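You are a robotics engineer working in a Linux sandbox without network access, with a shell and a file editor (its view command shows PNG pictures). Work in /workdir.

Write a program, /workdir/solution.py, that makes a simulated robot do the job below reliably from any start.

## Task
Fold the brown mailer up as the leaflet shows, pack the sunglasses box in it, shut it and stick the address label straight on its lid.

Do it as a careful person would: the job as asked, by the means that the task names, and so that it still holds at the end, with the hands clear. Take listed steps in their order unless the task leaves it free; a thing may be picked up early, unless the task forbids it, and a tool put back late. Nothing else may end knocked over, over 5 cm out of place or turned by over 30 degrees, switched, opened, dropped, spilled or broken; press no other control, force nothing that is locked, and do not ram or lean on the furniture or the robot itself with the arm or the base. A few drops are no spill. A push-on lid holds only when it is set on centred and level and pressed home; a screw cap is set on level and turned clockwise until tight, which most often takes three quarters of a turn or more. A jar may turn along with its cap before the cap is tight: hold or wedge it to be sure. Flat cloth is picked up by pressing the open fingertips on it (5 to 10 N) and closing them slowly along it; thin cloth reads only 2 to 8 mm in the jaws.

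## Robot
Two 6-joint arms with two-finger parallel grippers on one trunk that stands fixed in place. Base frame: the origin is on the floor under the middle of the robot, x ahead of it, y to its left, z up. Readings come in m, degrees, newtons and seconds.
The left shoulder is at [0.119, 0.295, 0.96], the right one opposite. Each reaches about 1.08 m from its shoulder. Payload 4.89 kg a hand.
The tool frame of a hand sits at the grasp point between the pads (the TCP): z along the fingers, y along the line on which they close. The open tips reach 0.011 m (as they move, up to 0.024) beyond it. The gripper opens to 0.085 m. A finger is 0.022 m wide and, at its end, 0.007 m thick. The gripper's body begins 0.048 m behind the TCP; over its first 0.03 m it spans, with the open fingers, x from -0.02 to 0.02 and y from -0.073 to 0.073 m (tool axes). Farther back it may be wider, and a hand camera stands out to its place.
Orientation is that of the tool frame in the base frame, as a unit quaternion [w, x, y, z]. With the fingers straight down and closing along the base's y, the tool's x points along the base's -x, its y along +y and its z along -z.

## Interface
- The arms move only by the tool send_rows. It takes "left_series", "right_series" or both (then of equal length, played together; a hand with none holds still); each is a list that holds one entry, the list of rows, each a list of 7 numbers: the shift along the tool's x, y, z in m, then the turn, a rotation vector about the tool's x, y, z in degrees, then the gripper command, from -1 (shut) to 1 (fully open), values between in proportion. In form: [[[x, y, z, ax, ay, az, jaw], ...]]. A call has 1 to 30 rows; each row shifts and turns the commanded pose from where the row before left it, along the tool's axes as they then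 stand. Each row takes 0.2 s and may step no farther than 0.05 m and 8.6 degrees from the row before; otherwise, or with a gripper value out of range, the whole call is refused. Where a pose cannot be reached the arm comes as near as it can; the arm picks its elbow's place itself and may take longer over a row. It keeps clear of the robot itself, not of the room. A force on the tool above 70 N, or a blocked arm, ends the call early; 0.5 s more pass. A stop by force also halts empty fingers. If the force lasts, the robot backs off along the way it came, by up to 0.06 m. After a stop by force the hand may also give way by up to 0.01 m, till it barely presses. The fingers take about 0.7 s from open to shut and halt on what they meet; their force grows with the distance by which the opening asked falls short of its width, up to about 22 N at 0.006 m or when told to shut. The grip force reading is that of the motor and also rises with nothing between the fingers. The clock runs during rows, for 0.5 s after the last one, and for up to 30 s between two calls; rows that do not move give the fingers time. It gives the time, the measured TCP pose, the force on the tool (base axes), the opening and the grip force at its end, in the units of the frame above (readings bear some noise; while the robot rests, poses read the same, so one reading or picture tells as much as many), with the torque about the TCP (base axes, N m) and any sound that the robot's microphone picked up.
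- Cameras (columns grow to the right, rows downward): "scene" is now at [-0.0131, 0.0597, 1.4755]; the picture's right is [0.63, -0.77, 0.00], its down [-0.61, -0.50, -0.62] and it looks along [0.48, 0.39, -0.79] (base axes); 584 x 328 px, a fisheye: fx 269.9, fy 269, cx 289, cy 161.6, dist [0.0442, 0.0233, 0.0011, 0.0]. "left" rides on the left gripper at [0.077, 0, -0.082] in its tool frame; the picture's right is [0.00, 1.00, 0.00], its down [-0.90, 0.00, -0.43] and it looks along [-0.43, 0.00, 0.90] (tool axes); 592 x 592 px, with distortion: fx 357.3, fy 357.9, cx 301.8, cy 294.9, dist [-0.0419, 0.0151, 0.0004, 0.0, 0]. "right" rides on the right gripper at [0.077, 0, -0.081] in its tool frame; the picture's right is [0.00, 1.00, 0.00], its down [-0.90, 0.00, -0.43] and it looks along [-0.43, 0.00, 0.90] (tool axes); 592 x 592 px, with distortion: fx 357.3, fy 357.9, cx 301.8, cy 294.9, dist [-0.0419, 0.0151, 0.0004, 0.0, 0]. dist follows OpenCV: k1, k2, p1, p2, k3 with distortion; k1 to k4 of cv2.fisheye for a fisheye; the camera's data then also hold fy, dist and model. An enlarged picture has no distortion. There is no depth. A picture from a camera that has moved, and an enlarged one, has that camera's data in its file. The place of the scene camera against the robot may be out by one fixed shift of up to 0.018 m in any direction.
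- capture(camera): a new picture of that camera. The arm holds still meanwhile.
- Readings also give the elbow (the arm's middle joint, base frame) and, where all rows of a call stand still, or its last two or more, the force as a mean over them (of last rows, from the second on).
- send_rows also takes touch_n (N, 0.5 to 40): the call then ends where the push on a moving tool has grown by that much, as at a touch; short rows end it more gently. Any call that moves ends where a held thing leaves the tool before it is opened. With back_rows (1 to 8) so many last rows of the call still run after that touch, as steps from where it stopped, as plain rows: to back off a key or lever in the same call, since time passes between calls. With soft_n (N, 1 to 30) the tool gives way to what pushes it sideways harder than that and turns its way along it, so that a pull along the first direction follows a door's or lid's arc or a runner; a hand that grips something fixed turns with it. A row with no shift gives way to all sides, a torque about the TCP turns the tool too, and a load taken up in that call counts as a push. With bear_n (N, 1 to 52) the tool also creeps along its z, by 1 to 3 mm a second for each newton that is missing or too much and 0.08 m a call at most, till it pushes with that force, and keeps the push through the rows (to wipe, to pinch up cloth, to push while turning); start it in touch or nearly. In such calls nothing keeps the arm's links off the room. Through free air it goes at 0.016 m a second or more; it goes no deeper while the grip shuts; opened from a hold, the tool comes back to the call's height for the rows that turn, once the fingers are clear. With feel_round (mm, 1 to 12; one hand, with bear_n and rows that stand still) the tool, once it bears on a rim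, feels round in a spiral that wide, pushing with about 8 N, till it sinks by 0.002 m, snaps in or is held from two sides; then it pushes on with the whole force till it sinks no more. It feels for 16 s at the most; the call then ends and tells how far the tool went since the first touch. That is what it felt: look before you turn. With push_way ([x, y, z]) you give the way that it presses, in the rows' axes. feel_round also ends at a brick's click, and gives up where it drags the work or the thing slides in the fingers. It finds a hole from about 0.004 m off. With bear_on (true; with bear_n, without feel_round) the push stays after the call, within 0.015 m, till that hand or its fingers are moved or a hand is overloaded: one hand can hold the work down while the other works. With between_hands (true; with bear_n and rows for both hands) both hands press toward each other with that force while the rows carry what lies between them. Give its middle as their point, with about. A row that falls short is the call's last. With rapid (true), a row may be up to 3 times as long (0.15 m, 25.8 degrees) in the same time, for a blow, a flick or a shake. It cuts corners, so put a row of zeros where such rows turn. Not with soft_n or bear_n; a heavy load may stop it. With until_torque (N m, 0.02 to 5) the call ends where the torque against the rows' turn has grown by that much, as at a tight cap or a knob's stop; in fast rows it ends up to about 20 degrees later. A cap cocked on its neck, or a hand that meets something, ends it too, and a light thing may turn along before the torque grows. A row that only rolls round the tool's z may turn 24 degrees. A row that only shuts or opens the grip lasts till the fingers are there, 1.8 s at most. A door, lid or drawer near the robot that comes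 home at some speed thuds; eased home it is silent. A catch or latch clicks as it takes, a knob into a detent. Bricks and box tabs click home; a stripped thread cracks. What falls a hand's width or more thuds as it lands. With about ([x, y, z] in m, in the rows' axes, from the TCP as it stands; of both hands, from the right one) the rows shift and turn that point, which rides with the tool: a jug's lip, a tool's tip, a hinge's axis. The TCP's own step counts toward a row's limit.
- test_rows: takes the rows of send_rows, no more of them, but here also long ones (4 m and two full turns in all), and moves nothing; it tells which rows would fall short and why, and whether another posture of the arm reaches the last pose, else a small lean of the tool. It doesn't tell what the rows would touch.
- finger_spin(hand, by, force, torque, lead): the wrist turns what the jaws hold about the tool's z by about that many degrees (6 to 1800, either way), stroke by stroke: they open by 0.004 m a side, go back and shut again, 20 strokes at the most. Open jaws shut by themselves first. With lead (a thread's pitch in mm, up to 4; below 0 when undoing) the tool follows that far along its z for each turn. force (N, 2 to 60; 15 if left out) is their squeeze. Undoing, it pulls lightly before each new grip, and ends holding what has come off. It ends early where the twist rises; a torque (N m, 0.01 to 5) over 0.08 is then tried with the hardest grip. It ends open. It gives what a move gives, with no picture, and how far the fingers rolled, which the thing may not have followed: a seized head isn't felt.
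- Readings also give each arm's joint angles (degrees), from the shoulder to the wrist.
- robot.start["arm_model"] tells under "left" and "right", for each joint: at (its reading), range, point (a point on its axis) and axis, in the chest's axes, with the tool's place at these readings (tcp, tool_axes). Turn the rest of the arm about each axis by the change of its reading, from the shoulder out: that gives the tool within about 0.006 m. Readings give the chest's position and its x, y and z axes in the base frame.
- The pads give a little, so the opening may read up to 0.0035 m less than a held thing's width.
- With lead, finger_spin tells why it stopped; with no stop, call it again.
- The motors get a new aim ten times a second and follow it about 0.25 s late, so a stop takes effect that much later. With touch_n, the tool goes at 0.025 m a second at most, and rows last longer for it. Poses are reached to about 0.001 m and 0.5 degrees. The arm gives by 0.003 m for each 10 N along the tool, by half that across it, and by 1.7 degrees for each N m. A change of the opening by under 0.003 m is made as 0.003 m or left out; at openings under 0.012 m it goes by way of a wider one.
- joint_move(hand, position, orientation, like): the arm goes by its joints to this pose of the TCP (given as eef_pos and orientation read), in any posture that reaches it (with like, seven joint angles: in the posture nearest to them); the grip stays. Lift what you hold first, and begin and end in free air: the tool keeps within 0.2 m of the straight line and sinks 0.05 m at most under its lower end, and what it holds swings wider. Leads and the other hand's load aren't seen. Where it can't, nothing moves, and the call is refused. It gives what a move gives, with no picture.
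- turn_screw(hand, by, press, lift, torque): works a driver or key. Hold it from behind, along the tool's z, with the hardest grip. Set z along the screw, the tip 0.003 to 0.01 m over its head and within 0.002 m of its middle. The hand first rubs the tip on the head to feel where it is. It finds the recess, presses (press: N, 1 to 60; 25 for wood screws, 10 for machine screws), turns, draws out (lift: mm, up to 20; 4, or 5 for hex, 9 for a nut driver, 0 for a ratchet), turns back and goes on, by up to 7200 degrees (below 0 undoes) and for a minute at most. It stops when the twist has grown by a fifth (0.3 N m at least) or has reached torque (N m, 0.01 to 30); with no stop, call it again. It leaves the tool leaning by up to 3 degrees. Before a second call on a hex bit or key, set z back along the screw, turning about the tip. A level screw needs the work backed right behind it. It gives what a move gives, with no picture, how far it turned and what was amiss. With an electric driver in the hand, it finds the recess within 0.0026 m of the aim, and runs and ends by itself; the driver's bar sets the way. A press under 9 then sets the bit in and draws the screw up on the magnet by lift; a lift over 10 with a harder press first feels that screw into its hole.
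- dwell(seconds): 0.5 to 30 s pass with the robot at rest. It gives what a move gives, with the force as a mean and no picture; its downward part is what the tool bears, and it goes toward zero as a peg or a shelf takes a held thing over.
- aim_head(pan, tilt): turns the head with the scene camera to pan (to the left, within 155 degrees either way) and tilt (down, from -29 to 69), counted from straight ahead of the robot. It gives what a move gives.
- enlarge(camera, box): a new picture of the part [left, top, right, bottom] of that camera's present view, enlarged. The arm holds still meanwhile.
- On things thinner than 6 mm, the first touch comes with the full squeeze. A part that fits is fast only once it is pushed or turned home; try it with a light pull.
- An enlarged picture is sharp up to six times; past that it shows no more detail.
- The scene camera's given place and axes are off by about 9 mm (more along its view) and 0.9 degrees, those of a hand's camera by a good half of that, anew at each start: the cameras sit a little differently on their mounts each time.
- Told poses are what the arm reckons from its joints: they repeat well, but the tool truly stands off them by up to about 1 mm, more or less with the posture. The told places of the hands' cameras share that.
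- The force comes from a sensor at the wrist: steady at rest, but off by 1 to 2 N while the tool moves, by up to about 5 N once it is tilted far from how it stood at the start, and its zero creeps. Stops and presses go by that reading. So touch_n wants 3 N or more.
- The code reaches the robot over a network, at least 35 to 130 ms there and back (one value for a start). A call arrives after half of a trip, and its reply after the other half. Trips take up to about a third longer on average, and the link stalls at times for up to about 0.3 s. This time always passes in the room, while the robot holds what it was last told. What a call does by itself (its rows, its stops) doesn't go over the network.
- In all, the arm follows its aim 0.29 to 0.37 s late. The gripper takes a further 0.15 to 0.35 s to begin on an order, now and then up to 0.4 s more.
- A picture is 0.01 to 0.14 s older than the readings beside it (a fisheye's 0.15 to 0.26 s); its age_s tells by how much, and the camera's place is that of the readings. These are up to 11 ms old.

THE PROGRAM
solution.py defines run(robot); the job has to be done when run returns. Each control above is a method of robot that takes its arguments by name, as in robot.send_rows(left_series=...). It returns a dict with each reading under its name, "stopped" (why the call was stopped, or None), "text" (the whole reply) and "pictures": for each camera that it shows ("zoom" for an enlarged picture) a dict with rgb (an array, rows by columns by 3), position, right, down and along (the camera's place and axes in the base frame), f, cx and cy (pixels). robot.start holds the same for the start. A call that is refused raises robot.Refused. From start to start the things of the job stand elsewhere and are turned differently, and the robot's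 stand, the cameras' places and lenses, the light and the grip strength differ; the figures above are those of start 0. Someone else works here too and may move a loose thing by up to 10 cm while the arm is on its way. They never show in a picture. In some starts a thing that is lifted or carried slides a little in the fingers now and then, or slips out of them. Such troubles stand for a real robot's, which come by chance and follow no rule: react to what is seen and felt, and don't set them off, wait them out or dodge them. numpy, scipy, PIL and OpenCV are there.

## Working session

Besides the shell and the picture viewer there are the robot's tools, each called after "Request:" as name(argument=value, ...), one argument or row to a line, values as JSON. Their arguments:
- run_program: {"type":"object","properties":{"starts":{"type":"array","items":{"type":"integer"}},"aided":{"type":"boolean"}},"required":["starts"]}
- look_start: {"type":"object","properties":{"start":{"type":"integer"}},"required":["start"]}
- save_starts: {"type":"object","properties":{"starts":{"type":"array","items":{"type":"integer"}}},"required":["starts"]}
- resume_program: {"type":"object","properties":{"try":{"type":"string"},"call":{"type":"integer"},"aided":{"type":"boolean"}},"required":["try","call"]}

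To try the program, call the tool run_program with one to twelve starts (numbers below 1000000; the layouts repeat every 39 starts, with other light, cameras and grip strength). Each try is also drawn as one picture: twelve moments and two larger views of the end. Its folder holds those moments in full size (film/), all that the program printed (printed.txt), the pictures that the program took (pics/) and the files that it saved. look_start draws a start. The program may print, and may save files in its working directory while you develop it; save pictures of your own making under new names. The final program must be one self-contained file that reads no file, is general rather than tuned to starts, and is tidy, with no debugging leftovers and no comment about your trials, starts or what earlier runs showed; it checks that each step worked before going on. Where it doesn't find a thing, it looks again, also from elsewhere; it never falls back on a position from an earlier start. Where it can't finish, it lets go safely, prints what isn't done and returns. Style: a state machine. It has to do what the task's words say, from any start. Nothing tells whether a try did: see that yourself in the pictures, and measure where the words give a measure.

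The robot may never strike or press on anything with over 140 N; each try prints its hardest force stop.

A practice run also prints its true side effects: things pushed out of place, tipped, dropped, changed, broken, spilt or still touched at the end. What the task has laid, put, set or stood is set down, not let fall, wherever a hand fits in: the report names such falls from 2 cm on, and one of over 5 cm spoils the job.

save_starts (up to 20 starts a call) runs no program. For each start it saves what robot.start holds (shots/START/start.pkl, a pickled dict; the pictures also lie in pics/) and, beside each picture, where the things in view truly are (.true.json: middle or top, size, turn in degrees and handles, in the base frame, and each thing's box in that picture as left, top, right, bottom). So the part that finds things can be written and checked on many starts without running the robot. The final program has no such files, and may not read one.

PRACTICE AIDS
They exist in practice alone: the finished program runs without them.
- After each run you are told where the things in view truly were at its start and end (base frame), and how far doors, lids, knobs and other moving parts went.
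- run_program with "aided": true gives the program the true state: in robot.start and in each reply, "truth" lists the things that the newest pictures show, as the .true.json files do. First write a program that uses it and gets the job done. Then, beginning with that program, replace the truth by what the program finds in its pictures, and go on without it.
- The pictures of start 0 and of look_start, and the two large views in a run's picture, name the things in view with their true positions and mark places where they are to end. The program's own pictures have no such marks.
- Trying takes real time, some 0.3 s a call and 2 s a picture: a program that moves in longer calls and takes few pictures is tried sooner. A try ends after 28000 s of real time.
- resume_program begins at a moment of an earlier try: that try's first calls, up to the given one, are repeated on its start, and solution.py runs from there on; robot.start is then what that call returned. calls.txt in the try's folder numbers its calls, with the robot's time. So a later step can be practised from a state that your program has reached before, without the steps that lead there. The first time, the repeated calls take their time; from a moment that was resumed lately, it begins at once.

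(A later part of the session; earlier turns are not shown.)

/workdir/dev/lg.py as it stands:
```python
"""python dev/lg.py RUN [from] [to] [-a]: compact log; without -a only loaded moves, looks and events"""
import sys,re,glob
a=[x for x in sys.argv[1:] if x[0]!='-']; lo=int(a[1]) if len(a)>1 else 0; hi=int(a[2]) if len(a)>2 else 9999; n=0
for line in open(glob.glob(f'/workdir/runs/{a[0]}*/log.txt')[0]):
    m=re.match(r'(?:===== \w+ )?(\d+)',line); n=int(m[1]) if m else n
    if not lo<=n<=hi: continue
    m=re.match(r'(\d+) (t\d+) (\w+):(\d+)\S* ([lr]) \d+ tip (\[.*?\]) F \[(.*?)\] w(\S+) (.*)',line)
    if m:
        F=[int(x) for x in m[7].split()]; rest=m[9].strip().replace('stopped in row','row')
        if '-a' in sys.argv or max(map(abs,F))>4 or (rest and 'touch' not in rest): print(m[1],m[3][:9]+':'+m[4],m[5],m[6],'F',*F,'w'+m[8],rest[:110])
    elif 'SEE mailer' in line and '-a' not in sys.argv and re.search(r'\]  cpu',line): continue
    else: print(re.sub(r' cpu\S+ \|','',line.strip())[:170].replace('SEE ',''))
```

Request:
run_program(
  starts=[162,183,171,177,180,188,189,184],
  aided=true,
)

```text
start 162: the program ran to its end; ended at 817 s after 455 calls; force stops 0; side effects: none; picture: runs/060_start162/film.png
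truly, at the start (base frame, m): brown mailer middle [0.593, 0.406, 0.741], turned -64.0 degrees; sunglasses box middle [0.808, 0.131, 0.758], turned 151.0 degrees; brown mailer inside top [0.596, 0.408, 0.743], turned -64.0 degrees; address label middle [0.896, 0.236, 0.815], turned -10.0 degrees; brown mailer left outer wall middle [0.537, 0.523, 0.741], turned to -0.0 degrees (shut 90.0, open 0.0); brown mailer left wall top middle [0.522, 0.555, 0.741], turned to 0.0 degrees (shut 90.0, open 0.0); brown mailer left back ear middle [0.621, 0.554, 0.741], turned to 0.0 degrees (shut 90.0, open 0.0); brown mailer left inner wall middle [0.507, 0.586, 0.741], turned to 0.0 degrees (shut 90.0, open 0.0); brown mailer left front ear middle [0.46, 0.477, 0.741], turned to -0.0 degrees (shut 90.0, open 0.0); left sport temple middle [0.507, 0.717, 0.816], turned -45.0 degrees; side shield middle [0.455, 0.657, 0.772], turned -45.0 degrees; brown mailer back wall middle [0.674, 0.445, 0.741], turned to -0.0 degrees (shut 90.0, open 0.0); ear grip middle [0.403, 0.605, 0.764], turned -45.0 degrees; brown mailer left lid wing middle [0.708, 0.583, 0.741], turned to 0.0 degrees (shut 90.0, open 0.0); brown mailer front wall middle [0.511, 0.367, 0.741], turned to 0.0 degrees (shut 90.0, open 0.0); brown mailer lid middle [0.755, 0.484, 0.741], turned to -0.0 degrees (shut 90.0, open 0.0)
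truly, at the end (base frame, m): brown mailer middle [0.607, 0.394, 0.741], turned -92.0 degrees; sunglasses box middle [0.615, 0.392, 0.761], turned -92.0 degrees; brown mailer inside top [0.611, 0.393, 0.743], turned -92.0 degrees; address label middle [0.609, 0.379, 0.804], turned -92.0 degrees; brown mailer lid middle [0.608, 0.393, 0.802], turned to 91.5 degrees (shut 90.0, open 0.0); brown mailer right wall top middle [0.603, 0.298, 0.805], turned to 87.3 degrees (shut 90.0, open 0.0); brown mailer left wall top middle [0.611, 0.489, 0.805], turned to 86.6 degrees (shut 90.0, open 0.0); brown mailer front wall middle [0.548, 0.396, 0.773], turned to 89.4 degrees (shut 90.0, open 0.0); brown mailer tuck flap middle [0.551, 0.396, 0.772], turned to 88.1 degrees (shut 90.0, open 0.0); brown mailer right lid wing middle [0.604, 0.307, 0.779], turned to 92.2 degrees (shut 90.0, open 0.0); brown mailer right front ear middle [0.57, 0.3, 0.772], turned to 89.5 degrees (shut 90.0, open 0.0); brown mailer right inner wall middle [0.603, 0.302, 0.774], turned to 92.0 degrees (shut 90.0, open 0.0); brown mailer right outer wall middle [0.603, 0.295, 0.773], turned to 89.6 degrees (shut 90.0, open 0.0); brown mailer left lid wing middle [0.611, 0.48, 0.779], turned to 91.8 degrees (shut 90.0, open 0.0); brown mailer left front ear middle [0.578, 0.49, 0.772], turned to 89.5 degrees (shut 90.0, open 0.0); brown mailer back wall middle [0.665, 0.391, 0.773], turned to 90.8 degrees (shut 90.0, open 0.0)
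truly, parts that move: brown mailer left outer wall turns from 90 (shut) to 0 (open) degrees: -0 at the start, -0 to 90.4 on the way, 89.6 at the end; brown mailer left wall top turns from 90 (shut) to 0 (open) degrees: 0 at the start, 0 to 98.9 on the way, 86.6 at the end; brown mailer left back ear turns from 90 (shut) to 0 (open) degrees: 0 at the start, -72.6 to 158.2 on the way, 89.5 at the end; brown mailer left inner wall turns from 90 (shut) to 0 (open) degrees: 0 at the start, 0 to 110 on the way, 92.7 at the end; brown mailer left front ear turns from 90 (shut) to 0 (open) degrees: -0 at the start, -1.6 to 158.6 on the way, 89.5 at the end; brown mailer back wall turns from 90 (shut) to 0 (open) degrees: -0 at the start, -0.7 to 160.5 on the way, 90.8 at the end; brown mailer left lid wing turns from 90 (shut) to 0 (open) degrees: 0 at the start, 0 to 156.4 on the way, 91.8 at the end; brown mailer front wall turns from 90 (shut) to 0 (open) degrees: 0 at the start, -1.3 to 135.1 on the way, 89.4 at the end
0 survey; 20 make_room; 20 align; 66 lift_back; 90 raise_back; 119 raise_front; 142 present_side; 157 fold_ears; 173 raise_side; 182 roll_side; 195 fold_wing; 209 present_side; 225 fold_ears; 241 raise_side; 250 roll_side; 263 crease_tuck; 274 fold_wing; 285 face_front; 294 fetch_box; 306 fetch_box; 306 pick_box; 314 fetch_box; 326 fetch_box; 326 pick_box; 340 pack; 359 face_front; 359 square_wings; 362 shut; 387 peel_label; 409 stick_label; 426 rub_label; The label lies 0.6 degrees from straight.
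The mailer is folded, packed, shut and labelled.

start 183: the program ran to its end; ended at 918 s after 532 calls; force stops 0; side effects: none; picture: runs/060_start183/film.png
truly, at the start (base frame, m): brown mailer middle [0.634, 0.308, 0.741], turned -26.0 degrees; sunglasses box middle [0.79, 0.082, 0.758], turned -60.0 degrees; brown mailer inside top [0.635, 0.312, 0.743], turned -26.0 degrees; address label middle [0.907, 0.358, 0.815], turned -13.0 degrees; brown mailer left inner wall middle [0.455, 0.396, 0.741], turned to 0.0 degrees (shut 90.0, open 0.0); brown mailer left wall top middle [0.486, 0.381, 0.741], turned to 0.0 degrees (shut 90.0, open 0.0); brown mailer left outer wall middle [0.517, 0.366, 0.741], turned to -0.0 degrees (shut 90.0, open 0.0); brown mailer left back ear middle [0.565, 0.442, 0.741], turned to 0.0 degrees (shut 90.0, open 0.0); brown mailer left front ear middle [0.485, 0.282, 0.741], turned to -0.0 degrees (shut 90.0, open 0.0); brow pad middle [0.354, 0.556, 0.754], turned -45.0 degrees; ear grip middle [0.403, 0.605, 0.764], turned -45.0 degrees; brown mailer left lid wing middle [0.615, 0.518, 0.741], turned to 0.0 degrees (shut 90.0, open 0.0); brown mailer back wall middle [0.674, 0.389, 0.741], turned to -0.0 degrees (shut 90.0, open 0.0); side shield middle [0.455, 0.657, 0.772], turned -45.0 degrees; brown mailer front wall middle [0.593, 0.227, 0.741], turned to 0.0 degrees (shut 90.0, open 0.0); left sport temple middle [0.507, 0.717, 0.816], turned -45.0 degrees
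truly, at the end (base frame, m): brown mailer middle [0.609, 0.393, 0.741], turned -93.0 degrees; sunglasses box middle [0.616, 0.392, 0.761], turned 87.0 degrees; brown mailer inside top [0.613, 0.393, 0.743], turned -93.0 degrees; address label middle [1.113, 0.358, 0.741], turned -118.0 degrees; brown mailer left wall top middle [0.615, 0.488, 0.805], turned to 87.0 degrees (shut 90.0, open 0.0); brown mailer lid middle [0.609, 0.393, 0.802], turned to 91.1 degrees (shut 90.0, open 0.0); brown mailer left back ear middle [0.647, 0.486, 0.771], turned to 89.5 degrees (shut 90.0, open 0.0); brown mailer back wall middle [0.667, 0.39, 0.773], turned to 91.2 degrees (shut 90.0, open 0.0); brown mailer left lid wing middle [0.615, 0.479, 0.779], turned to 92.0 degrees (shut 90.0, open 0.0); brown mailer left inner wall middle [0.614, 0.484, 0.774], turned to 92.3 degrees (shut 90.0, open 0.0); brown mailer left outer wall middle [0.615, 0.491, 0.773], turned to 89.6 degrees (shut 90.0, open 0.0); label feeder middle [0.915, 0.39, 0.777], turned -14.0 degrees; brown mailer right wall top middle [0.603, 0.298, 0.805], turned to 85.8 degrees (shut 90.0, open 0.0); brown mailer left front ear middle [0.581, 0.49, 0.772], turned to 89.5 degrees (shut 90.0, open 0.0); mailer leaflet middle [0.91, 0.693, 0.873], turned -45.0 degrees; brown mailer right lid wing middle [0.604, 0.307, 0.779], turned to 91.5 degrees (shut 90.0, open 0.0)
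truly, parts that move: brown mailer left inner wall turns from 90 (shut) to 0 (open) degrees: 0 at the start, 0 to 109 on the way, 92.3 at the end; brown mailer left wall top turns from 90 (shut) to 0 (open) degrees: 0 at the start, 0 to 99.3 on the way, 87 at the end; brown mailer left outer wall turns from 90 (shut) to 0 (open) degrees: -0 at the start, -0 to 90.4 on the way, 89.6 at the end; brown mailer left back ear turns from 90 (shut) to 0 (open) degrees: 0 at the start, -74.1 to 158.6 on the way, 89.5 at the end; brown mailer left front ear turns from 90 (shut) to 0 (open) degrees: -0 at the start, -1.1 to 159.9 on the way, 89.5 at the end; brown mailer left lid wing turns from 90 (shut) to 0 (open) degrees: 0 at the start, 0 to 156.7 on the way, 92 at the end; brown mailer back wall turns from 90 (shut) to 0 (open) degrees: -0 at the start, -0.6 to 161 on the way, 91.2 at the end; brown mailer front wall turns from 90 (shut) to 0 (open) degrees: 0 at the start, -1.3 to 134.7 on the way, 89.2 at the end
0 survey; 20 make_room; 20 align; 54 lift_back; 78 raise_back; 107 raise_front; 130 present_side; 145 fold_ears; 161 raise_side; 170 roll_side; 183 fold_wing; 197 present_side; 213 fold_ears; 229 raise_side; 238 roll_side; 252 crease_tuck; 263 fold_wing; 274 face_front; 283 fetch_box; 295 fetch_box; 295 pick_box; 309 pack; 328 face_front; 328 square_wings; 331 shut; 356 peel_label; TROUBLE the label does not come off the feeder
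peel_label: the label does not come off the feeder
378 recover; 389 peel_label; TROUBLE the label does not come off the feeder
peel_label: the label does not come off the feeder
411 recover; the label is not to be seen; looking again
the label is not to be seen; looking again
the label is not to be seen; looking again
TROUBLE looking from other sides did not help
recover: looking from other sides did not help
430 recover; the label is not to be seen; looking again
the label is not to be seen; looking again
the label is not to be seen; looking again
TROUBLE looking from other sides did not help
recover: looking from other sides did not help
447 recover; the label is not to be seen; looking again
the label is not to be seen; looking again
the label is not to be seen; looking again
TROUBLE looking from other sides did not help
recover: looking from other sides did not help
464 recover; the label is not to be seen; looking again
the label is not to be seen; looking again
the label is not to be seen; looking again
TROUBLE looking from other sides did not help
recover: looking from other sides did not help
481 recover; the label is not to be seen; looking again
the label is not to be seen; looking again
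the label is not to be seen; looking again
TROUBLE looking from other sides did not help
recover: looking from other sides did not help
498 recover; the label is not to be seen; looking again
the label is not to be seen; looking again
the label is not to be seen; looking again
TROUBLE looking from other sides did not help
recover: looking from other sides did not help
515 recover; the label is not to be seen; looking again
the label is not to be seen; looking again
the label is not to be seen; looking again
TROUBLE looking from other sides did not help
recover: looking from other sides did not help
Not done: sticking the label on

start 171: the program ran to its end; ended at 823 s after 441 calls; force stops 0; side effects: none; picture: runs/060_start171/film.png
truly, at the start (base frame, m): brown mailer middle [0.717, -0.236, 0.741], turned -54.0 degrees; sunglasses box middle [0.623, -0.572, 0.758], turned -17.0 degrees; brown mailer inside top [0.72, -0.233, 0.743], turned -54.0 degrees; address label middle [0.817, -0.592, 0.815], turned -54.0 degrees; brow pad middle [0.593, 0.043, 0.754], turned -90.0 degrees; brown mailer left inner wall middle [0.6, -0.074, 0.741], turned to 0.0 degrees (shut 90.0, open 0.0); ear grip middle [0.663, 0.043, 0.764], turned -90.0 degrees; brown mailer left wall top middle [0.62, -0.102, 0.741], turned to 0.0 degrees (shut 90.0, open 0.0); brown mailer left outer wall middle [0.641, -0.13, 0.741], turned to -0.0 degrees (shut 90.0, open 0.0); brown mailer left front ear middle [0.573, -0.19, 0.741], turned to -0.0 degrees (shut 90.0, open 0.0); brow pad middle [0.593, 0.129, 0.754], turned -90.0 degrees; side shield middle [0.736, 0.043, 0.772], turned -90.0 degrees; brown mailer left back ear middle [0.718, -0.085, 0.741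], turned to 0.0 degrees (shut 90.0, open 0.0); ear grip middle [0.663, 0.129, 0.764], turned -90.0 degrees; left sport temple middle [0.816, 0.049, 0.816], turned -90.0 degrees; side shield middle [0.736, 0.129, 0.772], turned -90.0 degrees
truly, at the end (base frame, m): brown mailer middle [0.661, -0.255, 0.741], turned -74.0 degrees; sunglasses box middle [0.668, -0.251, 0.761], turned -74.0 degrees; brown mailer inside top [0.665, -0.254, 0.743], turned -74.0 degrees; address label middle [0.665, -0.268, 0.804], turned -74.0 degrees; brown mailer lid middle [0.662, -0.255, 0.802], turned to 91.5 degrees (shut 90.0, open 0.0); brown mailer right wall top middle [0.687, -0.347, 0.805], turned to 88.2 degrees (shut 90.0, open 0.0); brown mailer left wall top middle [0.635, -0.164, 0.805], turned to 87.7 degrees (shut 90.0, open 0.0); brown mailer front wall middle [0.604, -0.271, 0.773], turned to 89.4 degrees (shut 90.0, open 0.0); brown mailer tuck flap middle [0.607, -0.271, 0.772], turned to 88.1 degrees (shut 90.0, open 0.0); brown mailer right lid wing middle [0.686, -0.338, 0.779], turned to 91.9 degrees (shut 90.0, open 0.0); brown mailer right front ear middle [0.655, -0.356, 0.772], turned to 89.5 degrees (shut 90.0, open 0.0); brown mailer right inner wall middle [0.686, -0.343, 0.774], turned to 91.2 degrees (shut 90.0, open 0.0); brown mailer right outer wall middle [0.688, -0.35, 0.773], turned to 89.6 degrees (shut 90.0, open 0.0); brown mailer left lid wing middle [0.638, -0.172, 0.779], turned to 92.9 degrees (shut 90.0, open 0.0); brown mailer left front ear middle [0.603, -0.173, 0.772], turned to 89.6 degrees (shut 90.0, open 0.0); brown mailer back wall middle [0.717, -0.239, 0.773], turned to 90.8 degrees (shut 90.0, open 0.0)
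truly, parts that move: brown mailer left inner wall turns from 90 (shut) to 0 (open) degrees: 0 at the start, 0 to 109.6 on the way, 91.7 at the end; brown mailer left wall top turns from 90 (shut) to 0 (open) degrees: 0 at the start, -0.3 to 98.6 on the way, 87.7 at the end; brown mailer left outer wall turns from 90 (shut) to 0 (open) degrees: -0 at the start, -0 to 90.5 on the way, 89.6 at the end; brown mailer left front ear turns from 90 (shut) to 0 (open) degrees: -0 at the start, -1.7 to 162.6 on the way, 89.6 at the end; brown mailer left back ear turns from 90 (shut) to 0 (open) degrees: 0 at the start, -74.4 to 154.2 on the way, 89.5 at the end; brown mailer front wall turns from 90 (shut) to 0 (open) degrees: 0 at the start, -1.1 to 135.2 on the way, 89.4 at the end; brown mailer back wall turns from 90 (shut) to 0 (open) degrees: -0 at the start, -0.6 to 161.1 on the way, 90.8 at the end; brown mailer lid turns from 90 (shut) to 0 (open) degrees: -0 at the start, -1.4 to 91.5 on the way, 91.5 at the end
0 survey; 20 make_room; 20 align; 77 lift_back; 101 raise_back; 130 raise_front; 153 present_side; 168 fold_ears; 184 raise_side; 193 roll_side; 206 fold_wing; 220 present_side; 236 fold_ears; 252 raise_side; 261 roll_side; 274 crease_tuck; 285 fold_wing; 296 face_front; 305 fetch_box; 317 fetch_box; 317 pick_box; 331 pack; 349 face_front; 349 square_wings; 352 shut; 377 peel_label; 395 stick_label; 412 rub_label; The label lies 0.2 degrees from straight.
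The mailer is folded, packed, shut and labelled.

start 177: the program ran to its end; ended at 769 s after 421 calls; force stops 0; side effects: none; picture: runs/060_start177/film.png
truly, at the start (base frame, m): brown mailer middle [0.654, 0.323, 0.741], turned -63.0 degrees; sunglasses box middle [0.841, 0.1, 0.758], turned -91.0 degrees; brown mailer inside top [0.657, 0.325, 0.743], turned -63.0 degrees; address label middle [0.995, 0.279, 0.815], turned -77.0 degrees; brown mailer left front ear middle [0.519, 0.391, 0.741], turned to -0.0 degrees (shut 90.0, open 0.0); brown mailer left wall top middle [0.579, 0.47, 0.741], turned to 0.0 degrees (shut 90.0, open 0.0); brown mailer left outer wall middle [0.595, 0.439, 0.741], turned to -0.0 degrees (shut 90.0, open 0.0); brown mailer left inner wall middle [0.564, 0.5, 0.741], turned to 0.0 degrees (shut 90.0, open 0.0); ear grip middle [0.438, 0.57, 0.764], turned -45.0 degrees; brown mailer left back ear middle [0.678, 0.471, 0.741], turned to 0.0 degrees (shut 90.0, open 0.0); side shield middle [0.49, 0.622, 0.772], turned -45.0 degrees; brow pad middle [0.389, 0.52, 0.754], turned -45.0 degrees; brown mailer front wall middle [0.573, 0.282, 0.741], turned to 0.0 degrees (shut 90.0, open 0.0); left sport temple middle [0.543, 0.682, 0.816], turned -45.0 degrees; brown mailer back wall middle [0.735, 0.364, 0.741], turned to -0.0 degrees (shut 90.0, open 0.0); ear grip middle [0.378, 0.631, 0.764], turned -45.0 degrees
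truly, at the end (base frame, m): brown mailer middle [0.644, 0.358, 0.741], turned -93.0 degrees; sunglasses box middle [0.652, 0.358, 0.761], turned 87.0 degrees; brown mailer inside top [0.648, 0.358, 0.743], turned -93.0 degrees; address label middle [0.648, 0.344, 0.804], turned -93.0 degrees; brown mailer lid middle [0.645, 0.358, 0.802], turned to 91.5 degrees (shut 90.0, open 0.0); brown mailer right wall top middle [0.638, 0.263, 0.805], turned to 83.7 degrees (shut 90.0, open 0.0); brown mailer left wall top middle [0.649, 0.453, 0.805], turned to 84.6 degrees (shut 90.0, open 0.0); brown mailer front wall middle [0.585, 0.361, 0.773], turned to 89.4 degrees (shut 90.0, open 0.0); brown mailer tuck flap middle [0.588, 0.361, 0.772], turned to 88.1 degrees (shut 90.0, open 0.0); brown mailer right lid wing middle [0.64, 0.271, 0.779], turned to 91.3 degrees (shut 90.0, open 0.0); brown mailer right front ear middle [0.605, 0.265, 0.772], turned to 89.5 degrees (shut 90.0, open 0.0); brown mailer right inner wall middle [0.638, 0.267, 0.774], turned to 95.6 degrees (shut 90.0, open 0.0); brown mailer right outer wall middle [0.638, 0.259, 0.773], turned to 89.6 degrees (shut 90.0, open 0.0); brown mailer left lid wing middle [0.65, 0.443, 0.779], turned to 93.4 degrees (shut 90.0, open 0.0); brown mailer left front ear middle [0.616, 0.455, 0.772], turned to 89.5 degrees (shut 90.0, open 0.0); brown mailer back wall middle [0.702, 0.354, 0.773], turned to 90.8 degrees (shut 90.0, open 0.0)
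truly, parts that move: brown mailer left front ear turns from 90 (shut) to 0 (open) degrees: -0 at the start, -1.9 to 161 on the way, 89.5 at the end; brown mailer left wall top turns from 90 (shut) to 0 (open) degrees: 0 at the start, 0 to 98.8 on the way, 84.6 at the end; brown mailer left outer wall turns from 90 (shut) to 0 (open) degrees: -0 at the start, -0 to 90.4 on the way, 89.6 at the end; brown mailer left inner wall turns from 90 (shut) to 0 (open) degrees: 0 at the start, 0 to 110.5 on the way, 94.7 at the end; brown mailer left back ear turns from 90 (shut) to 0 (open) degrees: 0 at the start, -72.7 to 158.5 on the way, 89.5 at the end; brown mailer front wall turns from 90 (shut) to 0 (open) degrees: 0 at the start, -1.2 to 135.2 on the way, 89.4 at the end; brown mailer back wall turns from 90 (shut) to 0 (open) degrees: -0 at the start, -0.7 to 160.7 on the way, 90.8 at the end; brown mailer left lid wing turns from 90 (shut) to 0 (open) degrees: 0 at the start, 0 to 159.2 on the way, 93.4 at the end
0 survey; 20 make_room; 20 align; 54 lift_back; 78 raise_back; 107 raise_front; 130 present_side; 145 fold_ears; 161 raise_side; 170 roll_side; 183 fold_wing; 197 present_side; 213 fold_ears; 229 raise_side; 238 roll_side; 251 crease_tuck; 262 fold_wing; 273 face_front; 282 fetch_box; 294 fetch_box; 294 pick_box; 308 pack; 327 face_front; 327 square_wings; 330 shut; 356 peel_label; 375 stick_label; 392 rub_label; The label lies 0.6 degrees from straight.
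The mailer is folded, packed, shut and labelled.

start 180: the program ran to its end; ended at 764 s after 407 calls; force stops 0; side effects: none; picture: runs/060_start180/film.png
truly, at the start (base frame, m): brown mailer middle [0.62, 0.316, 0.741], turned -49.0 degrees; sunglasses box middle [0.831, 0.063, 0.758], turned 150.0 degrees; brown mailer inside top [0.623, 0.318, 0.743], turned -49.0 degrees; address label middle [0.977, 0.18, 0.815], turned -28.0 degrees; ear grip middle [0.438, 0.57, 0.764], turned -45.0 degrees; side shield middle [0.49, 0.622, 0.772], turned -45.0 degrees; left sport temple middle [0.543, 0.682, 0.816], turned -45.0 degrees; brow pad middle [0.389, 0.52, 0.754], turned -45.0 degrees; brown mailer left inner wall middle [0.488, 0.465, 0.741], turned to 0.0 degrees (shut 90.0, open 0.0); brown mailer left wall top middle [0.511, 0.439, 0.741], turned to 0.0 degrees (shut 90.0, open 0.0); brown mailer left outer wall middle [0.534, 0.413, 0.741], turned to -0.0 degrees (shut 90.0, open 0.0); ear grip middle [0.378, 0.631, 0.764], turned -45.0 degrees; brown mailer right front ear middle [0.633, 0.166, 0.741], turned to -0.0 degrees (shut 90.0, open 0.0); right sport temple middle [0.49, 0.735, 0.816], turned -45.0 degrees; side shield middle [0.43, 0.683, 0.772], turned -45.0 degrees; brown mailer left back ear middle [0.607, 0.465, 0.741], turned to 0.0 degrees (shut 90.0, open 0.0)
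truly, at the end (base frame, m): brown mailer middle [0.646, 0.358, 0.741], turned -97.0 degrees; sunglasses box middle [0.655, 0.356, 0.761], turned -97.0 degrees; brown mailer inside top [0.65, 0.357, 0.743], turned -97.0 degrees; address label middle [0.648, 0.343, 0.804], turned -97.0 degrees; brown mailer lid middle [0.647, 0.358, 0.802], turned to 91.5 degrees (shut 90.0, open 0.0); brown mailer right wall top middle [0.635, 0.263, 0.805], turned to 84.5 degrees (shut 90.0, open 0.0); brown mailer left wall top middle [0.657, 0.452, 0.805], turned to 84.8 degrees (shut 90.0, open 0.0); brown mailer front wall middle [0.587, 0.365, 0.773], turned to 89.4 degrees (shut 90.0, open 0.0); brown mailer tuck flap middle [0.59, 0.365, 0.772], turned to 88.1 degrees (shut 90.0, open 0.0); brown mailer right lid wing middle [0.637, 0.272, 0.779], turned to 90.9 degrees (shut 90.0, open 0.0); brown mailer right front ear middle [0.602, 0.267, 0.772], turned to 89.5 degrees (shut 90.0, open 0.0); brown mailer right inner wall middle [0.635, 0.267, 0.774], turned to 94.8 degrees (shut 90.0, open 0.0); brown mailer right outer wall middle [0.634, 0.26, 0.773], turned to 89.6 degrees (shut 90.0, open 0.0); brown mailer left lid wing middle [0.657, 0.444, 0.779], turned to 90.7 degrees (shut 90.0, open 0.0); brown mailer left front ear middle [0.625, 0.456, 0.772], turned to 89.5 degrees (shut 90.0, open 0.0); brown mailer back wall middle [0.704, 0.351, 0.773], turned to 90.8 degrees (shut 90.0, open 0.0)
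truly, parts that move: brown mailer left inner wall turns from 90 (shut) to 0 (open) degrees: 0 at the start, 0 to 109.9 on the way, 94.5 at the end; brown mailer left wall top turns from 90 (shut) to 0 (open) degrees: 0 at the start, 0 to 98.9 on the way, 84.8 at the end; brown mailer left outer wall turns from 90 (shut) to 0 (open) degrees: -0 at the start, -0 to 90.4 on the way, 89.6 at the end; brown mailer right front ear turns from 90 (shut) to 0 (open) degrees: -0 at the start, -0.9 to 159.8 on the way, 89.5 at the end; brown mailer left back ear turns from 90 (shut) to 0 (open) degrees: 0 at the start, -73.2 to 158.1 on the way, 89.5 at the end; brown mailer back wall turns from 90 (shut) to 0 (open) degrees: -0 at the start, -0.6 to 160.8 on the way, 90.8 at the end; brown mailer front wall turns from 90 (shut) to 0 (open) degrees: 0 at the start, -1.1 to 134.6 on the way, 89.4 at the end; brown mailer left front ear turns from 90 (shut) to 0 (open) degrees: -0 at the start, -0.9 to 159.7 on the way, 89.5 at the end
0 survey; 20 make_room; 20 align; 42 lift_back; 66 raise_back; 95 raise_front; 118 present_side; 133 fold_ears; 149 raise_side; 158 roll_side; 171 fold_wing; 185 present_side; 201 fold_ears; 217 raise_side; 226 roll_side; 239 crease_tuck; 250 fold_wing; 261 face_front; 270 fetch_box; 282 fetch_box; 282 pick_box; 296 pack; 315 face_front; 315 square_wings; 318 shut; 343 peel_label; 361 stick_label; 378 rub_label; The label lies 0.1 degrees from straight.
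The mailer is folded, packed, shut and labelled.

start 188: the program ran to its end; ended at 783 s after 408 calls; force stops 0; side effects: none; picture: runs/060_start188/film.png
truly, at the start (base frame, m): brown mailer middle [0.633, 0.438, 0.741], turned -53.0 degrees; sunglasses box middle [0.829, 0.146, 0.758], turned -15.0 degrees; brown mailer inside top [0.636, 0.44, 0.743], turned -53.0 degrees; address label middle [0.979, 0.295, 0.815], turned -27.0 degrees; ear grip middle [0.438, 0.641, 0.764], turned -45.0 degrees; brown mailer left wall top middle [0.534, 0.569, 0.741], turned to 0.0 degrees (shut 90.0, open 0.0); side shield middle [0.49, 0.693, 0.772], turned -45.0 degrees; brown mailer left inner wall middle [0.513, 0.597, 0.741], turned to 0.0 degrees (shut 90.0, open 0.0); left sport temple middle [0.543, 0.753, 0.816], turned -45.0 degrees; brown mailer left outer wall middle [0.555, 0.541, 0.741], turned to -0.0 degrees (shut 90.0, open 0.0); brown mailer left front ear middle [0.489, 0.481, 0.741], turned to -0.0 degrees (shut 90.0, open 0.0); brow pad middle [0.389, 0.591, 0.754], turned -45.0 degrees; brown mailer left back ear middle [0.631, 0.588, 0.741], turned to 0.0 degrees (shut 90.0, open 0.0); ear grip middle [0.378, 0.701, 0.764], turned -45.0 degrees; right sport temple middle [0.49, 0.806, 0.816], turned -45.0 degrees; side shield middle [0.43, 0.753, 0.772], turned -45.0 degrees
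truly, at the end (base frame, m): brown mailer middle [0.648, 0.431, 0.741], turned -89.0 degrees; sunglasses box middle [0.658, 0.43, 0.761], turned 91.0 degrees; brown mailer inside top [0.652, 0.431, 0.743], turned -89.0 degrees; address label middle [0.649, 0.415, 0.804], turned -89.0 degrees; brown mailer lid middle [0.648, 0.431, 0.802], turned to 91.5 degrees (shut 90.0, open 0.0); brown mailer right wall top middle [0.65, 0.336, 0.805], turned to 85.2 degrees (shut 90.0, open 0.0); brown mailer left wall top middle [0.646, 0.526, 0.805], turned to 86.4 degrees (shut 90.0, open 0.0); brown mailer front wall middle [0.588, 0.429, 0.773], turned to 89.4 degrees (shut 90.0, open 0.0); brown mailer tuck flap middle [0.591, 0.429, 0.772], turned to 88.1 degrees (shut 90.0, open 0.0); brown mailer right lid wing middle [0.65, 0.344, 0.779], turned to 91.3 degrees (shut 90.0, open 0.0); brown mailer right front ear middle [0.617, 0.335, 0.772], turned to 89.5 degrees (shut 90.0, open 0.0); brown mailer right inner wall middle [0.65, 0.339, 0.774], turned to 94.1 degrees (shut 90.0, open 0.0); brown mailer right outer wall middle [0.65, 0.332, 0.773], turned to 89.6 degrees (shut 90.0, open 0.0); brown mailer left lid wing middle [0.647, 0.518, 0.779], turned to 90.4 degrees (shut 90.0, open 0.0); brown mailer left front ear middle [0.613, 0.525, 0.772], turned to 89.5 degrees (shut 90.0, open 0.0); brown mailer back wall middle [0.706, 0.432, 0.773], turned to 90.8 degrees (shut 90.0, open 0.0)
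truly, parts that move: brown mailer left wall top turns from 90 (shut) to 0 (open) degrees: 0 at the start, 0 to 98.8 on the way, 86.4 at the end; brown mailer left inner wall turns from 90 (shut) to 0 (open) degrees: 0 at the start, 0 to 109.5 on the way, 93 at the end; brown mailer left outer wall turns from 90 (shut) to 0 (open) degrees: -0 at the start, -0 to 90.4 on the way, 89.6 at the end; brown mailer left front ear turns from 90 (shut) to 0 (open) degrees: -0 at the start, -0.9 to 159.5 on the way, 89.5 at the end; brown mailer left back ear turns from 90 (shut) to 0 (open) degrees: 0 at the start, -73.2 to 157.7 on the way, 89.5 at the end; brown mailer back wall turns from 90 (shut) to 0 (open) degrees: -0 at the start, -0.7 to 160.8 on the way, 90.8 at the end; brown mailer left lid wing turns from 90 (shut) to 0 (open) degrees: 0 at the start, 0 to 154 on the way, 90.4 at the end; brown mailer lid turns from 90 (shut) to 0 (open) degrees: -0 at the start, -0.9 to 91.5 on the way, 91.5 at the end
0 survey; 20 make_room; 20 align; 42 lift_back; 66 raise_back; 95 raise_front; 118 present_side; 133 fold_ears; 149 raise_side; 158 roll_side; 171 fold_wing; 185 present_side; 201 fold_ears; 217 raise_side; 226 roll_side; 239 crease_tuck; 250 fold_wing; 261 face_front; 270 fetch_box; 282 fetch_box; 282 pick_box; 296 pack; 315 face_front; 315 square_wings; 318 shut; 343 peel_label; 362 stick_label; 379 rub_label; The label lies 0.3 degrees from straight.
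The mailer is folded, packed, shut and labelled.

start 189: the program ran to its end; ended at 751 s after 398 calls; force stops 0; side effects: none; picture: runs/060_start189/film.png
truly, at the start (base frame, m): brown mailer middle [0.618, 0.292, 0.741], turned -43.0 degrees; sunglasses box middle [0.952, 0.103, 0.758], turned -134.0 degrees; brown mailer inside top [0.621, 0.295, 0.743], turned -43.0 degrees; address label middle [0.919, 0.231, 0.815], turned -49.0 degrees; brown mailer left wall top middle [0.498, 0.404, 0.741], turned to 0.0 degrees (shut 90.0, open 0.0); ear grip middle [0.474, 0.535, 0.764], turned -45.0 degrees; brown mailer left inner wall middle [0.473, 0.428, 0.741], turned to 0.0 degrees (shut 90.0, open 0.0); brown mailer left outer wall middle [0.524, 0.381, 0.741], turned to -0.0 degrees (shut 90.0, open 0.0); brow pad middle [0.424, 0.485, 0.754], turned -45.0 degrees; brown mailer left back ear middle [0.591, 0.44, 0.741], turned to 0.0 degrees (shut 90.0, open 0.0); side shield middle [0.526, 0.587, 0.772], turned -45.0 degrees; brown mailer left front ear middle [0.469, 0.309, 0.741], turned to -0.0 degrees (shut 90.0, open 0.0); left sport temple middle [0.578, 0.647, 0.816], turned -45.0 degrees; ear grip middle [0.413, 0.595, 0.764], turned -45.0 degrees; brow pad middle [0.363, 0.546, 0.754], turned -45.0 degrees; brown mailer left lid wing middle [0.661, 0.499, 0.741], turned to 0.0 degrees (shut 90.0, open 0.0)
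truly, at the end (base frame, m): brown mailer middle [0.679, 0.322, 0.741], turned -101.0 degrees; sunglasses box middle [0.687, 0.319, 0.761], turned -102.0 degrees; brown mailer inside top [0.683, 0.322, 0.743], turned -101.0 degrees; address label middle [0.679, 0.308, 0.804], turned -102.0 degrees; brown mailer lid middle [0.68, 0.322, 0.802], turned to 91.5 degrees (shut 90.0, open 0.0); brown mailer right wall top middle [0.66, 0.229, 0.805], turned to 86.0 degrees (shut 90.0, open 0.0); brown mailer left wall top middle [0.698, 0.416, 0.805], turned to 85.7 degrees (shut 90.0, open 0.0); brown mailer front wall middle [0.621, 0.334, 0.773], turned to 89.4 degrees (shut 90.0, open 0.0); brown mailer tuck flap middle [0.624, 0.334, 0.772], turned to 88.1 degrees (shut 90.0, open 0.0); brown mailer right lid wing middle [0.663, 0.238, 0.779], turned to 92.0 degrees (shut 90.0, open 0.0); brown mailer right front ear middle [0.628, 0.236, 0.772], turned to 89.5 degrees (shut 90.0, open 0.0); brown mailer right inner wall middle [0.661, 0.233, 0.774], turned to 93.3 degrees (shut 90.0, open 0.0); brown mailer right outer wall middle [0.659, 0.226, 0.773], turned to 89.6 degrees (shut 90.0, open 0.0); brown mailer left lid wing middle [0.697, 0.407, 0.779], turned to 91.9 degrees (shut 90.0, open 0.0); brown mailer left front ear middle [0.665, 0.422, 0.772], turned to 89.5 degrees (shut 90.0, open 0.0); brown mailer back wall middle [0.736, 0.311, 0.773], turned to 90.8 degrees (shut 90.0, open 0.0)
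truly, parts that move: brown mailer left wall top turns from 90 (shut) to 0 (open) degrees: 0 at the start, 0 to 98.8 on the way, 85.7 at the end; brown mailer left inner wall turns from 90 (shut) to 0 (open) degrees: 0 at the start, 0 to 110.6 on the way, 93.6 at the end; brown mailer left outer wall turns from 90 (shut) to 0 (open) degrees: -0 at the start, -0 to 90.4 on the way, 89.6 at the end; brown mailer left back ear turns from 90 (shut) to 0 (open) degrees: 0 at the start, -72 to 157.9 on the way, 89.5 at the end; brown mailer left front ear turns from 90 (shut) to 0 (open) degrees: -0 at the start, -0 to 158.6 on the way, 89.5 at the end; brown mailer left lid wing turns from 90 (shut) to 0 (open) degrees: 0 at the start, 0 to 156.5 on the way, 91.9 at the end; brown mailer back wall turns from 90 (shut) to 0 (open) degrees: -0 at the start, -0.6 to 160.4 on the way, 90.8 at the end; brown mailer lid turns from 90 (shut) to 0 (open) degrees: -0 at the start, -0.9 to 91.5 on the way, 91.5 at the end
0 survey; 20 make_room; 20 align; 32 lift_back; 56 raise_back; 85 raise_front; 108 present_side; 123 fold_ears; 139 raise_side; 148 roll_side; 162 fold_wing; 176 present_side; 192 fold_ears; 208 raise_side; 217 roll_side; 230 crease_tuck; 241 fold_wing; 252 face_front; 261 fetch_box; 273 fetch_box; 273 pick_box; 287 pack; 306 face_front; 306 square_wings; 309 shut; 333 peel_label; 352 stick_label; 369 rub_label; The label lies 0.0 degrees from straight.
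The mailer is folded, packed, shut and labelled.

start 184: the program ran to its end; ended at 800 s after 419 calls; force stops 0; side effects: none; picture: runs/060_start184/film.png
truly, at the start (base frame, m): brown mailer middle [0.597, -0.265, 0.741], turned -59.0 degrees; sunglasses box middle [0.586, -0.533, 0.758], turned -132.0 degrees; brown mailer inside top [0.601, -0.263, 0.743], turned -59.0 degrees; address label middle [0.73, -0.564, 0.815], turned -88.0 degrees; brown mailer left inner wall middle [0.494, -0.095, 0.741], turned to 0.0 degrees (shut 90.0, open 0.0); brown mailer left wall top middle [0.512, -0.124, 0.741], turned to 0.0 degrees (shut 90.0, open 0.0); brown mailer left outer wall middle [0.53, -0.154, 0.741], turned to -0.0 degrees (shut 90.0, open 0.0); brown mailer left front ear middle [0.458, -0.207, 0.741], turned to -0.0 degrees (shut 90.0, open 0.0); brown mailer left back ear middle [0.611, -0.115, 0.741], turned to 0.0 degrees (shut 90.0, open 0.0); brow pad middle [0.543, 0.093, 0.754], turned -90.0 degrees; ear grip middle [0.613, 0.093, 0.764], turned -90.0 degrees; brown mailer left lid wing middle [0.694, -0.077, 0.741], turned to 0.0 degrees (shut 90.0, open 0.0); brow pad middle [0.543, 0.179, 0.754], turned -90.0 degrees; brown mailer front wall middle [0.52, -0.312, 0.741], turned to 0.0 degrees (shut 90.0, open 0.0); brown mailer right front ear middle [0.584, -0.415, 0.741], turned to -0.0 degrees (shut 90.0, open 0.0); brown mailer back wall middle [0.675, -0.218, 0.741], turned to -0.0 degrees (shut 90.0, open 0.0)
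truly, at the end (base frame, m): brown mailer middle [0.612, -0.209, 0.741], turned -68.0 degrees; brown mailer inside top [0.616, -0.208, 0.743], turned -68.0 degrees; address label middle [0.617, -0.223, 0.804], turned -69.0 degrees; brown mailer lid middle [0.613, -0.209, 0.802], turned to 91.5 degrees (shut 90.0, open 0.0); brown mailer right wall top middle [0.648, -0.298, 0.805], turned to 87.2 degrees (shut 90.0, open 0.0); brown mailer left wall top middle [0.577, -0.121, 0.805], turned to 84.8 degrees (shut 90.0, open 0.0); brown mailer front wall middle [0.557, -0.231, 0.773], turned to 89.4 degrees (shut 90.0, open 0.0); brown mailer tuck flap middle [0.56, -0.23, 0.772], turned to 88.1 degrees (shut 90.0, open 0.0); brown mailer right lid wing middle [0.645, -0.289, 0.779], turned to 92.6 degrees (shut 90.0, open 0.0); brown mailer right front ear middle [0.617, -0.31, 0.772], turned to 89.5 degrees (shut 90.0, open 0.0); brown mailer right inner wall middle [0.646, -0.294, 0.774], turned to 92.2 degrees (shut 90.0, open 0.0); brown mailer right outer wall middle [0.649, -0.301, 0.773], turned to 89.6 degrees (shut 90.0, open 0.0); brown mailer left lid wing middle [0.581, -0.129, 0.779], turned to 91.7 degrees (shut 90.0, open 0.0); brown mailer left front ear middle [0.547, -0.133, 0.772], turned to 89.5 degrees (shut 90.0, open 0.0); brown mailer back wall middle [0.667, -0.188, 0.773], turned to 90.8 degrees (shut 90.0, open 0.0); brown mailer left inner wall middle [0.579, -0.125, 0.774], turned to 94.5 degrees (shut 90.0, open 0.0)
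truly, parts that move: brown mailer left inner wall turns from 90 (shut) to 0 (open) degrees: 0 at the start, 0 to 109.5 on the way, 94.5 at the end; brown mailer left wall top turns from 90 (shut) to 0 (open) degrees: 0 at the start, -0.3 to 91.2 on the way, 84.8 at the end; brown mailer left outer wall turns from 90 (shut) to 0 (open) degrees: -0 at the start, -0 to 90.4 on the way, 89.6 at the end; brown mailer left front ear turns from 90 (shut) to 0 (open) degrees: -0 at the start, -1.5 to 157.9 on the way, 89.5 at the end; brown mailer left back ear turns from 90 (shut) to 0 (open) degrees: 0 at the start, -74.2 to 155 on the way, 89.5 at the end; brown mailer left lid wing turns from 90 (shut) to 0 (open) degrees: 0 at the start, 0 to 156.5 on the way, 91.7 at the end; brown mailer front wall turns from 90 (shut) to 0 (open) degrees: 0 at the start, -1.3 to 135 on the way, 89.4 at the end; brown mailer right front ear turns from 90 (shut) to 0 (open) degrees: -0 at the start, -1.5 to 159.8 on the way, 89.5 at the end
0 survey; 20 make_room; 20 align; 55 lift_back; 79 raise_back; 108 raise_front; 131 present_side; 146 fold_ears; 162 raise_side; 171 roll_side; 184 fold_wing; 198 present_side; 214 fold_ears; 230 raise_side; 239 roll_side; 252 crease_tuck; 263 fold_wing; 274 face_front; 283 fetch_box; 295 fetch_box; 295 pick_box; 309 pack; 327 face_front; 327 square_wings; 330 shut; 355 peel_label; 373 stick_label; 390 rub_label; The label lies 0.9 degrees from straight.
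The mailer is folded, packed, shut and labelled.
```

```bash
cd /workdir && python dev/lg.py 060_start183 340 415 -a | cut -c1-260
```

```text
340 mailer [-444 162 -49] err -0.5 0.7 0.1 
341 shut:1696 l [2 88 272] F 1 0 1 w3.2 PIN[106 -1 61][0 -3 14] B=[-437 166 21 132]
342 shut:1696 l [1 84 146] F 0 0 1 w0.0 PIN[106 -1 61][-0 -3 15]
343 shut:1697 l [1 -3 124] F -1 0 4 w0.0 PIN[106 -1 61][0 -2 15] bw=91 lid=45
344 shut:1700 l [1 -3 124] F 1 2 2 w70.0 PIN[106 -1 60][0 -1 14] M=[-444 162 1 -48] B=[-439 166 21 132] lid=44
345 shut:1701 l [1 -5 126] F 1 -3 3 w34.4 row 17 (left hand): the held thing left the tool; the commanded pose is now the measured one PIN[106 -1 60][-0
346 shut:1701 l [0 -3 122] F 3 -4 4 w34.0 PIN[106 -1 60][0 -0 15] lid=48 tuck=116
347 shut:1702 l [0 -20 96] F 0 -2 2 w34.8 PIN[106 -1 60][0 -0 14] lid=69 tuck=115
348 shut:1703 l [0 -19 95] F 1 0 0 w54.8 PIN[106 -0 60][0 -0 15] fw=88 lid=68 tuck=103
349 shut:1704 l [-0 -25 66] F 0 0 3 w54.8 PIN[106 -0 60][0 0 14] fw=89 lid=88 tuck=91
350 shut:1705 l [-0 -23 62] F -1 2 11 w56.4 PIN[106 -0 60][0 0 14] lid=91 tuck=88
351 shut:1706 l [0 -25 195] F 1 0 0 w54.8 PIN[106 -0 60][1 0 15] bw=91
352 shut:1707 r [152 -0 141] F 0 1 0 w0.0 
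353 stand_off:1123 r [429 -281 473] F 0 1 -1 w85.2 
356 mailer [-443 162 -48] err 1.1 0.6 -0.3 lid89
===== peel_label 356
357 peel_labe:1750 l [-45 -66 201] F 0 -1 2 w54.8 
360 feeder [-208 348 32] err 0.5 -0.6 -0.5
361 peel_labe:1750 l [-40 -61 132] F 1 -1 2 w54.8 
364 feeder [-209 348 32] err 0.2 -0.8 -0.3
365 peel_labe:1755 l [-35 -67 87] F 2 -1 4 w54.8 
366 peel_labe:1756 l [-35 -25 77] F 2 -1 4 w54.8 
367 peel_labe:1758 l [-35 -21 80] F 0 1 7 w0.4 L=[-209 353 87 32]
368 peel_labe:1759 l [-35 -16 81] F -2 0 2 w0.4 L=[-208 358 92 32]
369 peel_labe:1761 l [-35 -16 81] F -1 -1 1 w0.4 
370 peel_labe:1763 l [-35 -16 85] F 0 -2 0 w0.4 L=[-208 358 93 32]
371 peel_labe:1763 l [-35 -16 88] F -1 -3 0 w0.4 L=[-208 358 94 32]
372 peel_labe:1763 l [-34 -16 92] F 1 -4 -1 w0.4 L=[-208 358 96 31]
373 peel_labe:1763 l [-35 -14 97] F 0 0 0 w0.4 L=[-209 358 98 32]
374 peel_labe:1763 l [-35 -13 100] F 0 -1 0 w0.4 L=[-211 360 100 32]
375 peel_labe:1763 l [-35 -13 104] F 0 0 0 w0.4 L=[-210 359 101 32]
376 peel_labe:1763 l [-35 -13 108] F 0 -1 -1 w0.4 L=[-210 359 103 32]
377 peel_labe:1763 l [-35 -12 112] F 0 0 -1 w0.4 L=[-210 359 105 31]
378 peel_labe:1767 l [-35 -15 84] F -1 2 7 w0.4 L=[-208 359 92 32]
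TROUBLE peel_label the label does not come off the feeder
===== recover 378
379 free_hand:1021 l [-35 -15 83] F 0 -1 0 w14.0 
380 free_hand:1022 l [-35 -4 197] F 0 0 -1 w14.0 L=[-208 349 75 32]
381 stand_off:1123 r [429 -286 474] F 0 2 -2 w85.2 
382 sight:1129 l [0 -90 445] F 2 0 0 w84.8 
385 mailer [-443 162 -48] err 1.1 0.7 -0.3 
386 sight:1129 l [-62 113 445] F 1 0 0 w84.8 
389 feeder [-209 350 32] err -0.1 0.6 -0.0
===== peel_label 389
390 peel_labe:1750 l [-45 -66 204] F 0 0 2 w54.0 
393 feeder [-209 349 32] err -0.1 0.1 -0.0
394 peel_labe:1750 l [-40 -62 134] F 1 -1 2 w54.0 
397 feeder [-209 349 32] err -0.1 0.2 0.2
398 peel_labe:1755 l [-35 -66 87] F 1 0 4 w54.0 
399 peel_labe:1756 l [-35 -25 77] F 1 -1 4 w54.0 
400 peel_labe:1758 l [-35 -21 81] F 2 1 6 w0.4 L=[-208 353 87 32]
401 peel_labe:1759 l [-35 -16 82] F 0 -1 1 w0.4 L=[-208 359 92 32]
402 peel_labe:1761 l [-35 -16 82] F 0 -1 1 w0.4 
403 peel_labe:1763 l [-35 -16 86] F 1 -3 0 w0.4 L=[-208 359 93 32]
404 peel_labe:1763 l [-35 -15 90] F 1 -3 -1 w0.4 L=[-208 359 95 32]
405 peel_labe:1763 l [-35 -15 94] F 0 -3 -2 w0.4 L=[-208 359 96 32]
406 peel_labe:1763 l [-35 -14 98] F 0 -1 0 w0.4 L=[-209 360 98 33]
407 peel_labe:1763 l [-35 -14 102] F 0 0 0 w0.4 L=[-210 360 100 33]
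408 peel_labe:1763 l [-35 -13 106] F 0 -1 0 w0.4 L=[-211 360 102 33]
409 peel_labe:1763 l [-35 -13 110] F 0 -1 0 w0.4 L=[-212 360 104 33]
410 peel_labe:1763 l [-35 -11 113] F 0 -1 0 w0.4 L=[-213 360 106 32]
411 peel_labe:1767 l [-35 -15 86] F -3 1 8 w0.4 L=[-210 358 94 31]
TROUBLE peel_label the label does not come off the feeder
===== recover 411
412 free_hand:1021 l [-35 -15 84] F 0 0 0 w14.0 L=[-211 357 94 31]
413 free_hand:1022 l [-34 -3 196] F 0 0 0 w14.0 L=[-64 494 1 -73]
414 stand_off:1123 r [429 -286 474] F 0 1 -1 w85.2 
415 sight:1129 l [3 -88 447] F 1 0 0 w85.2 
```

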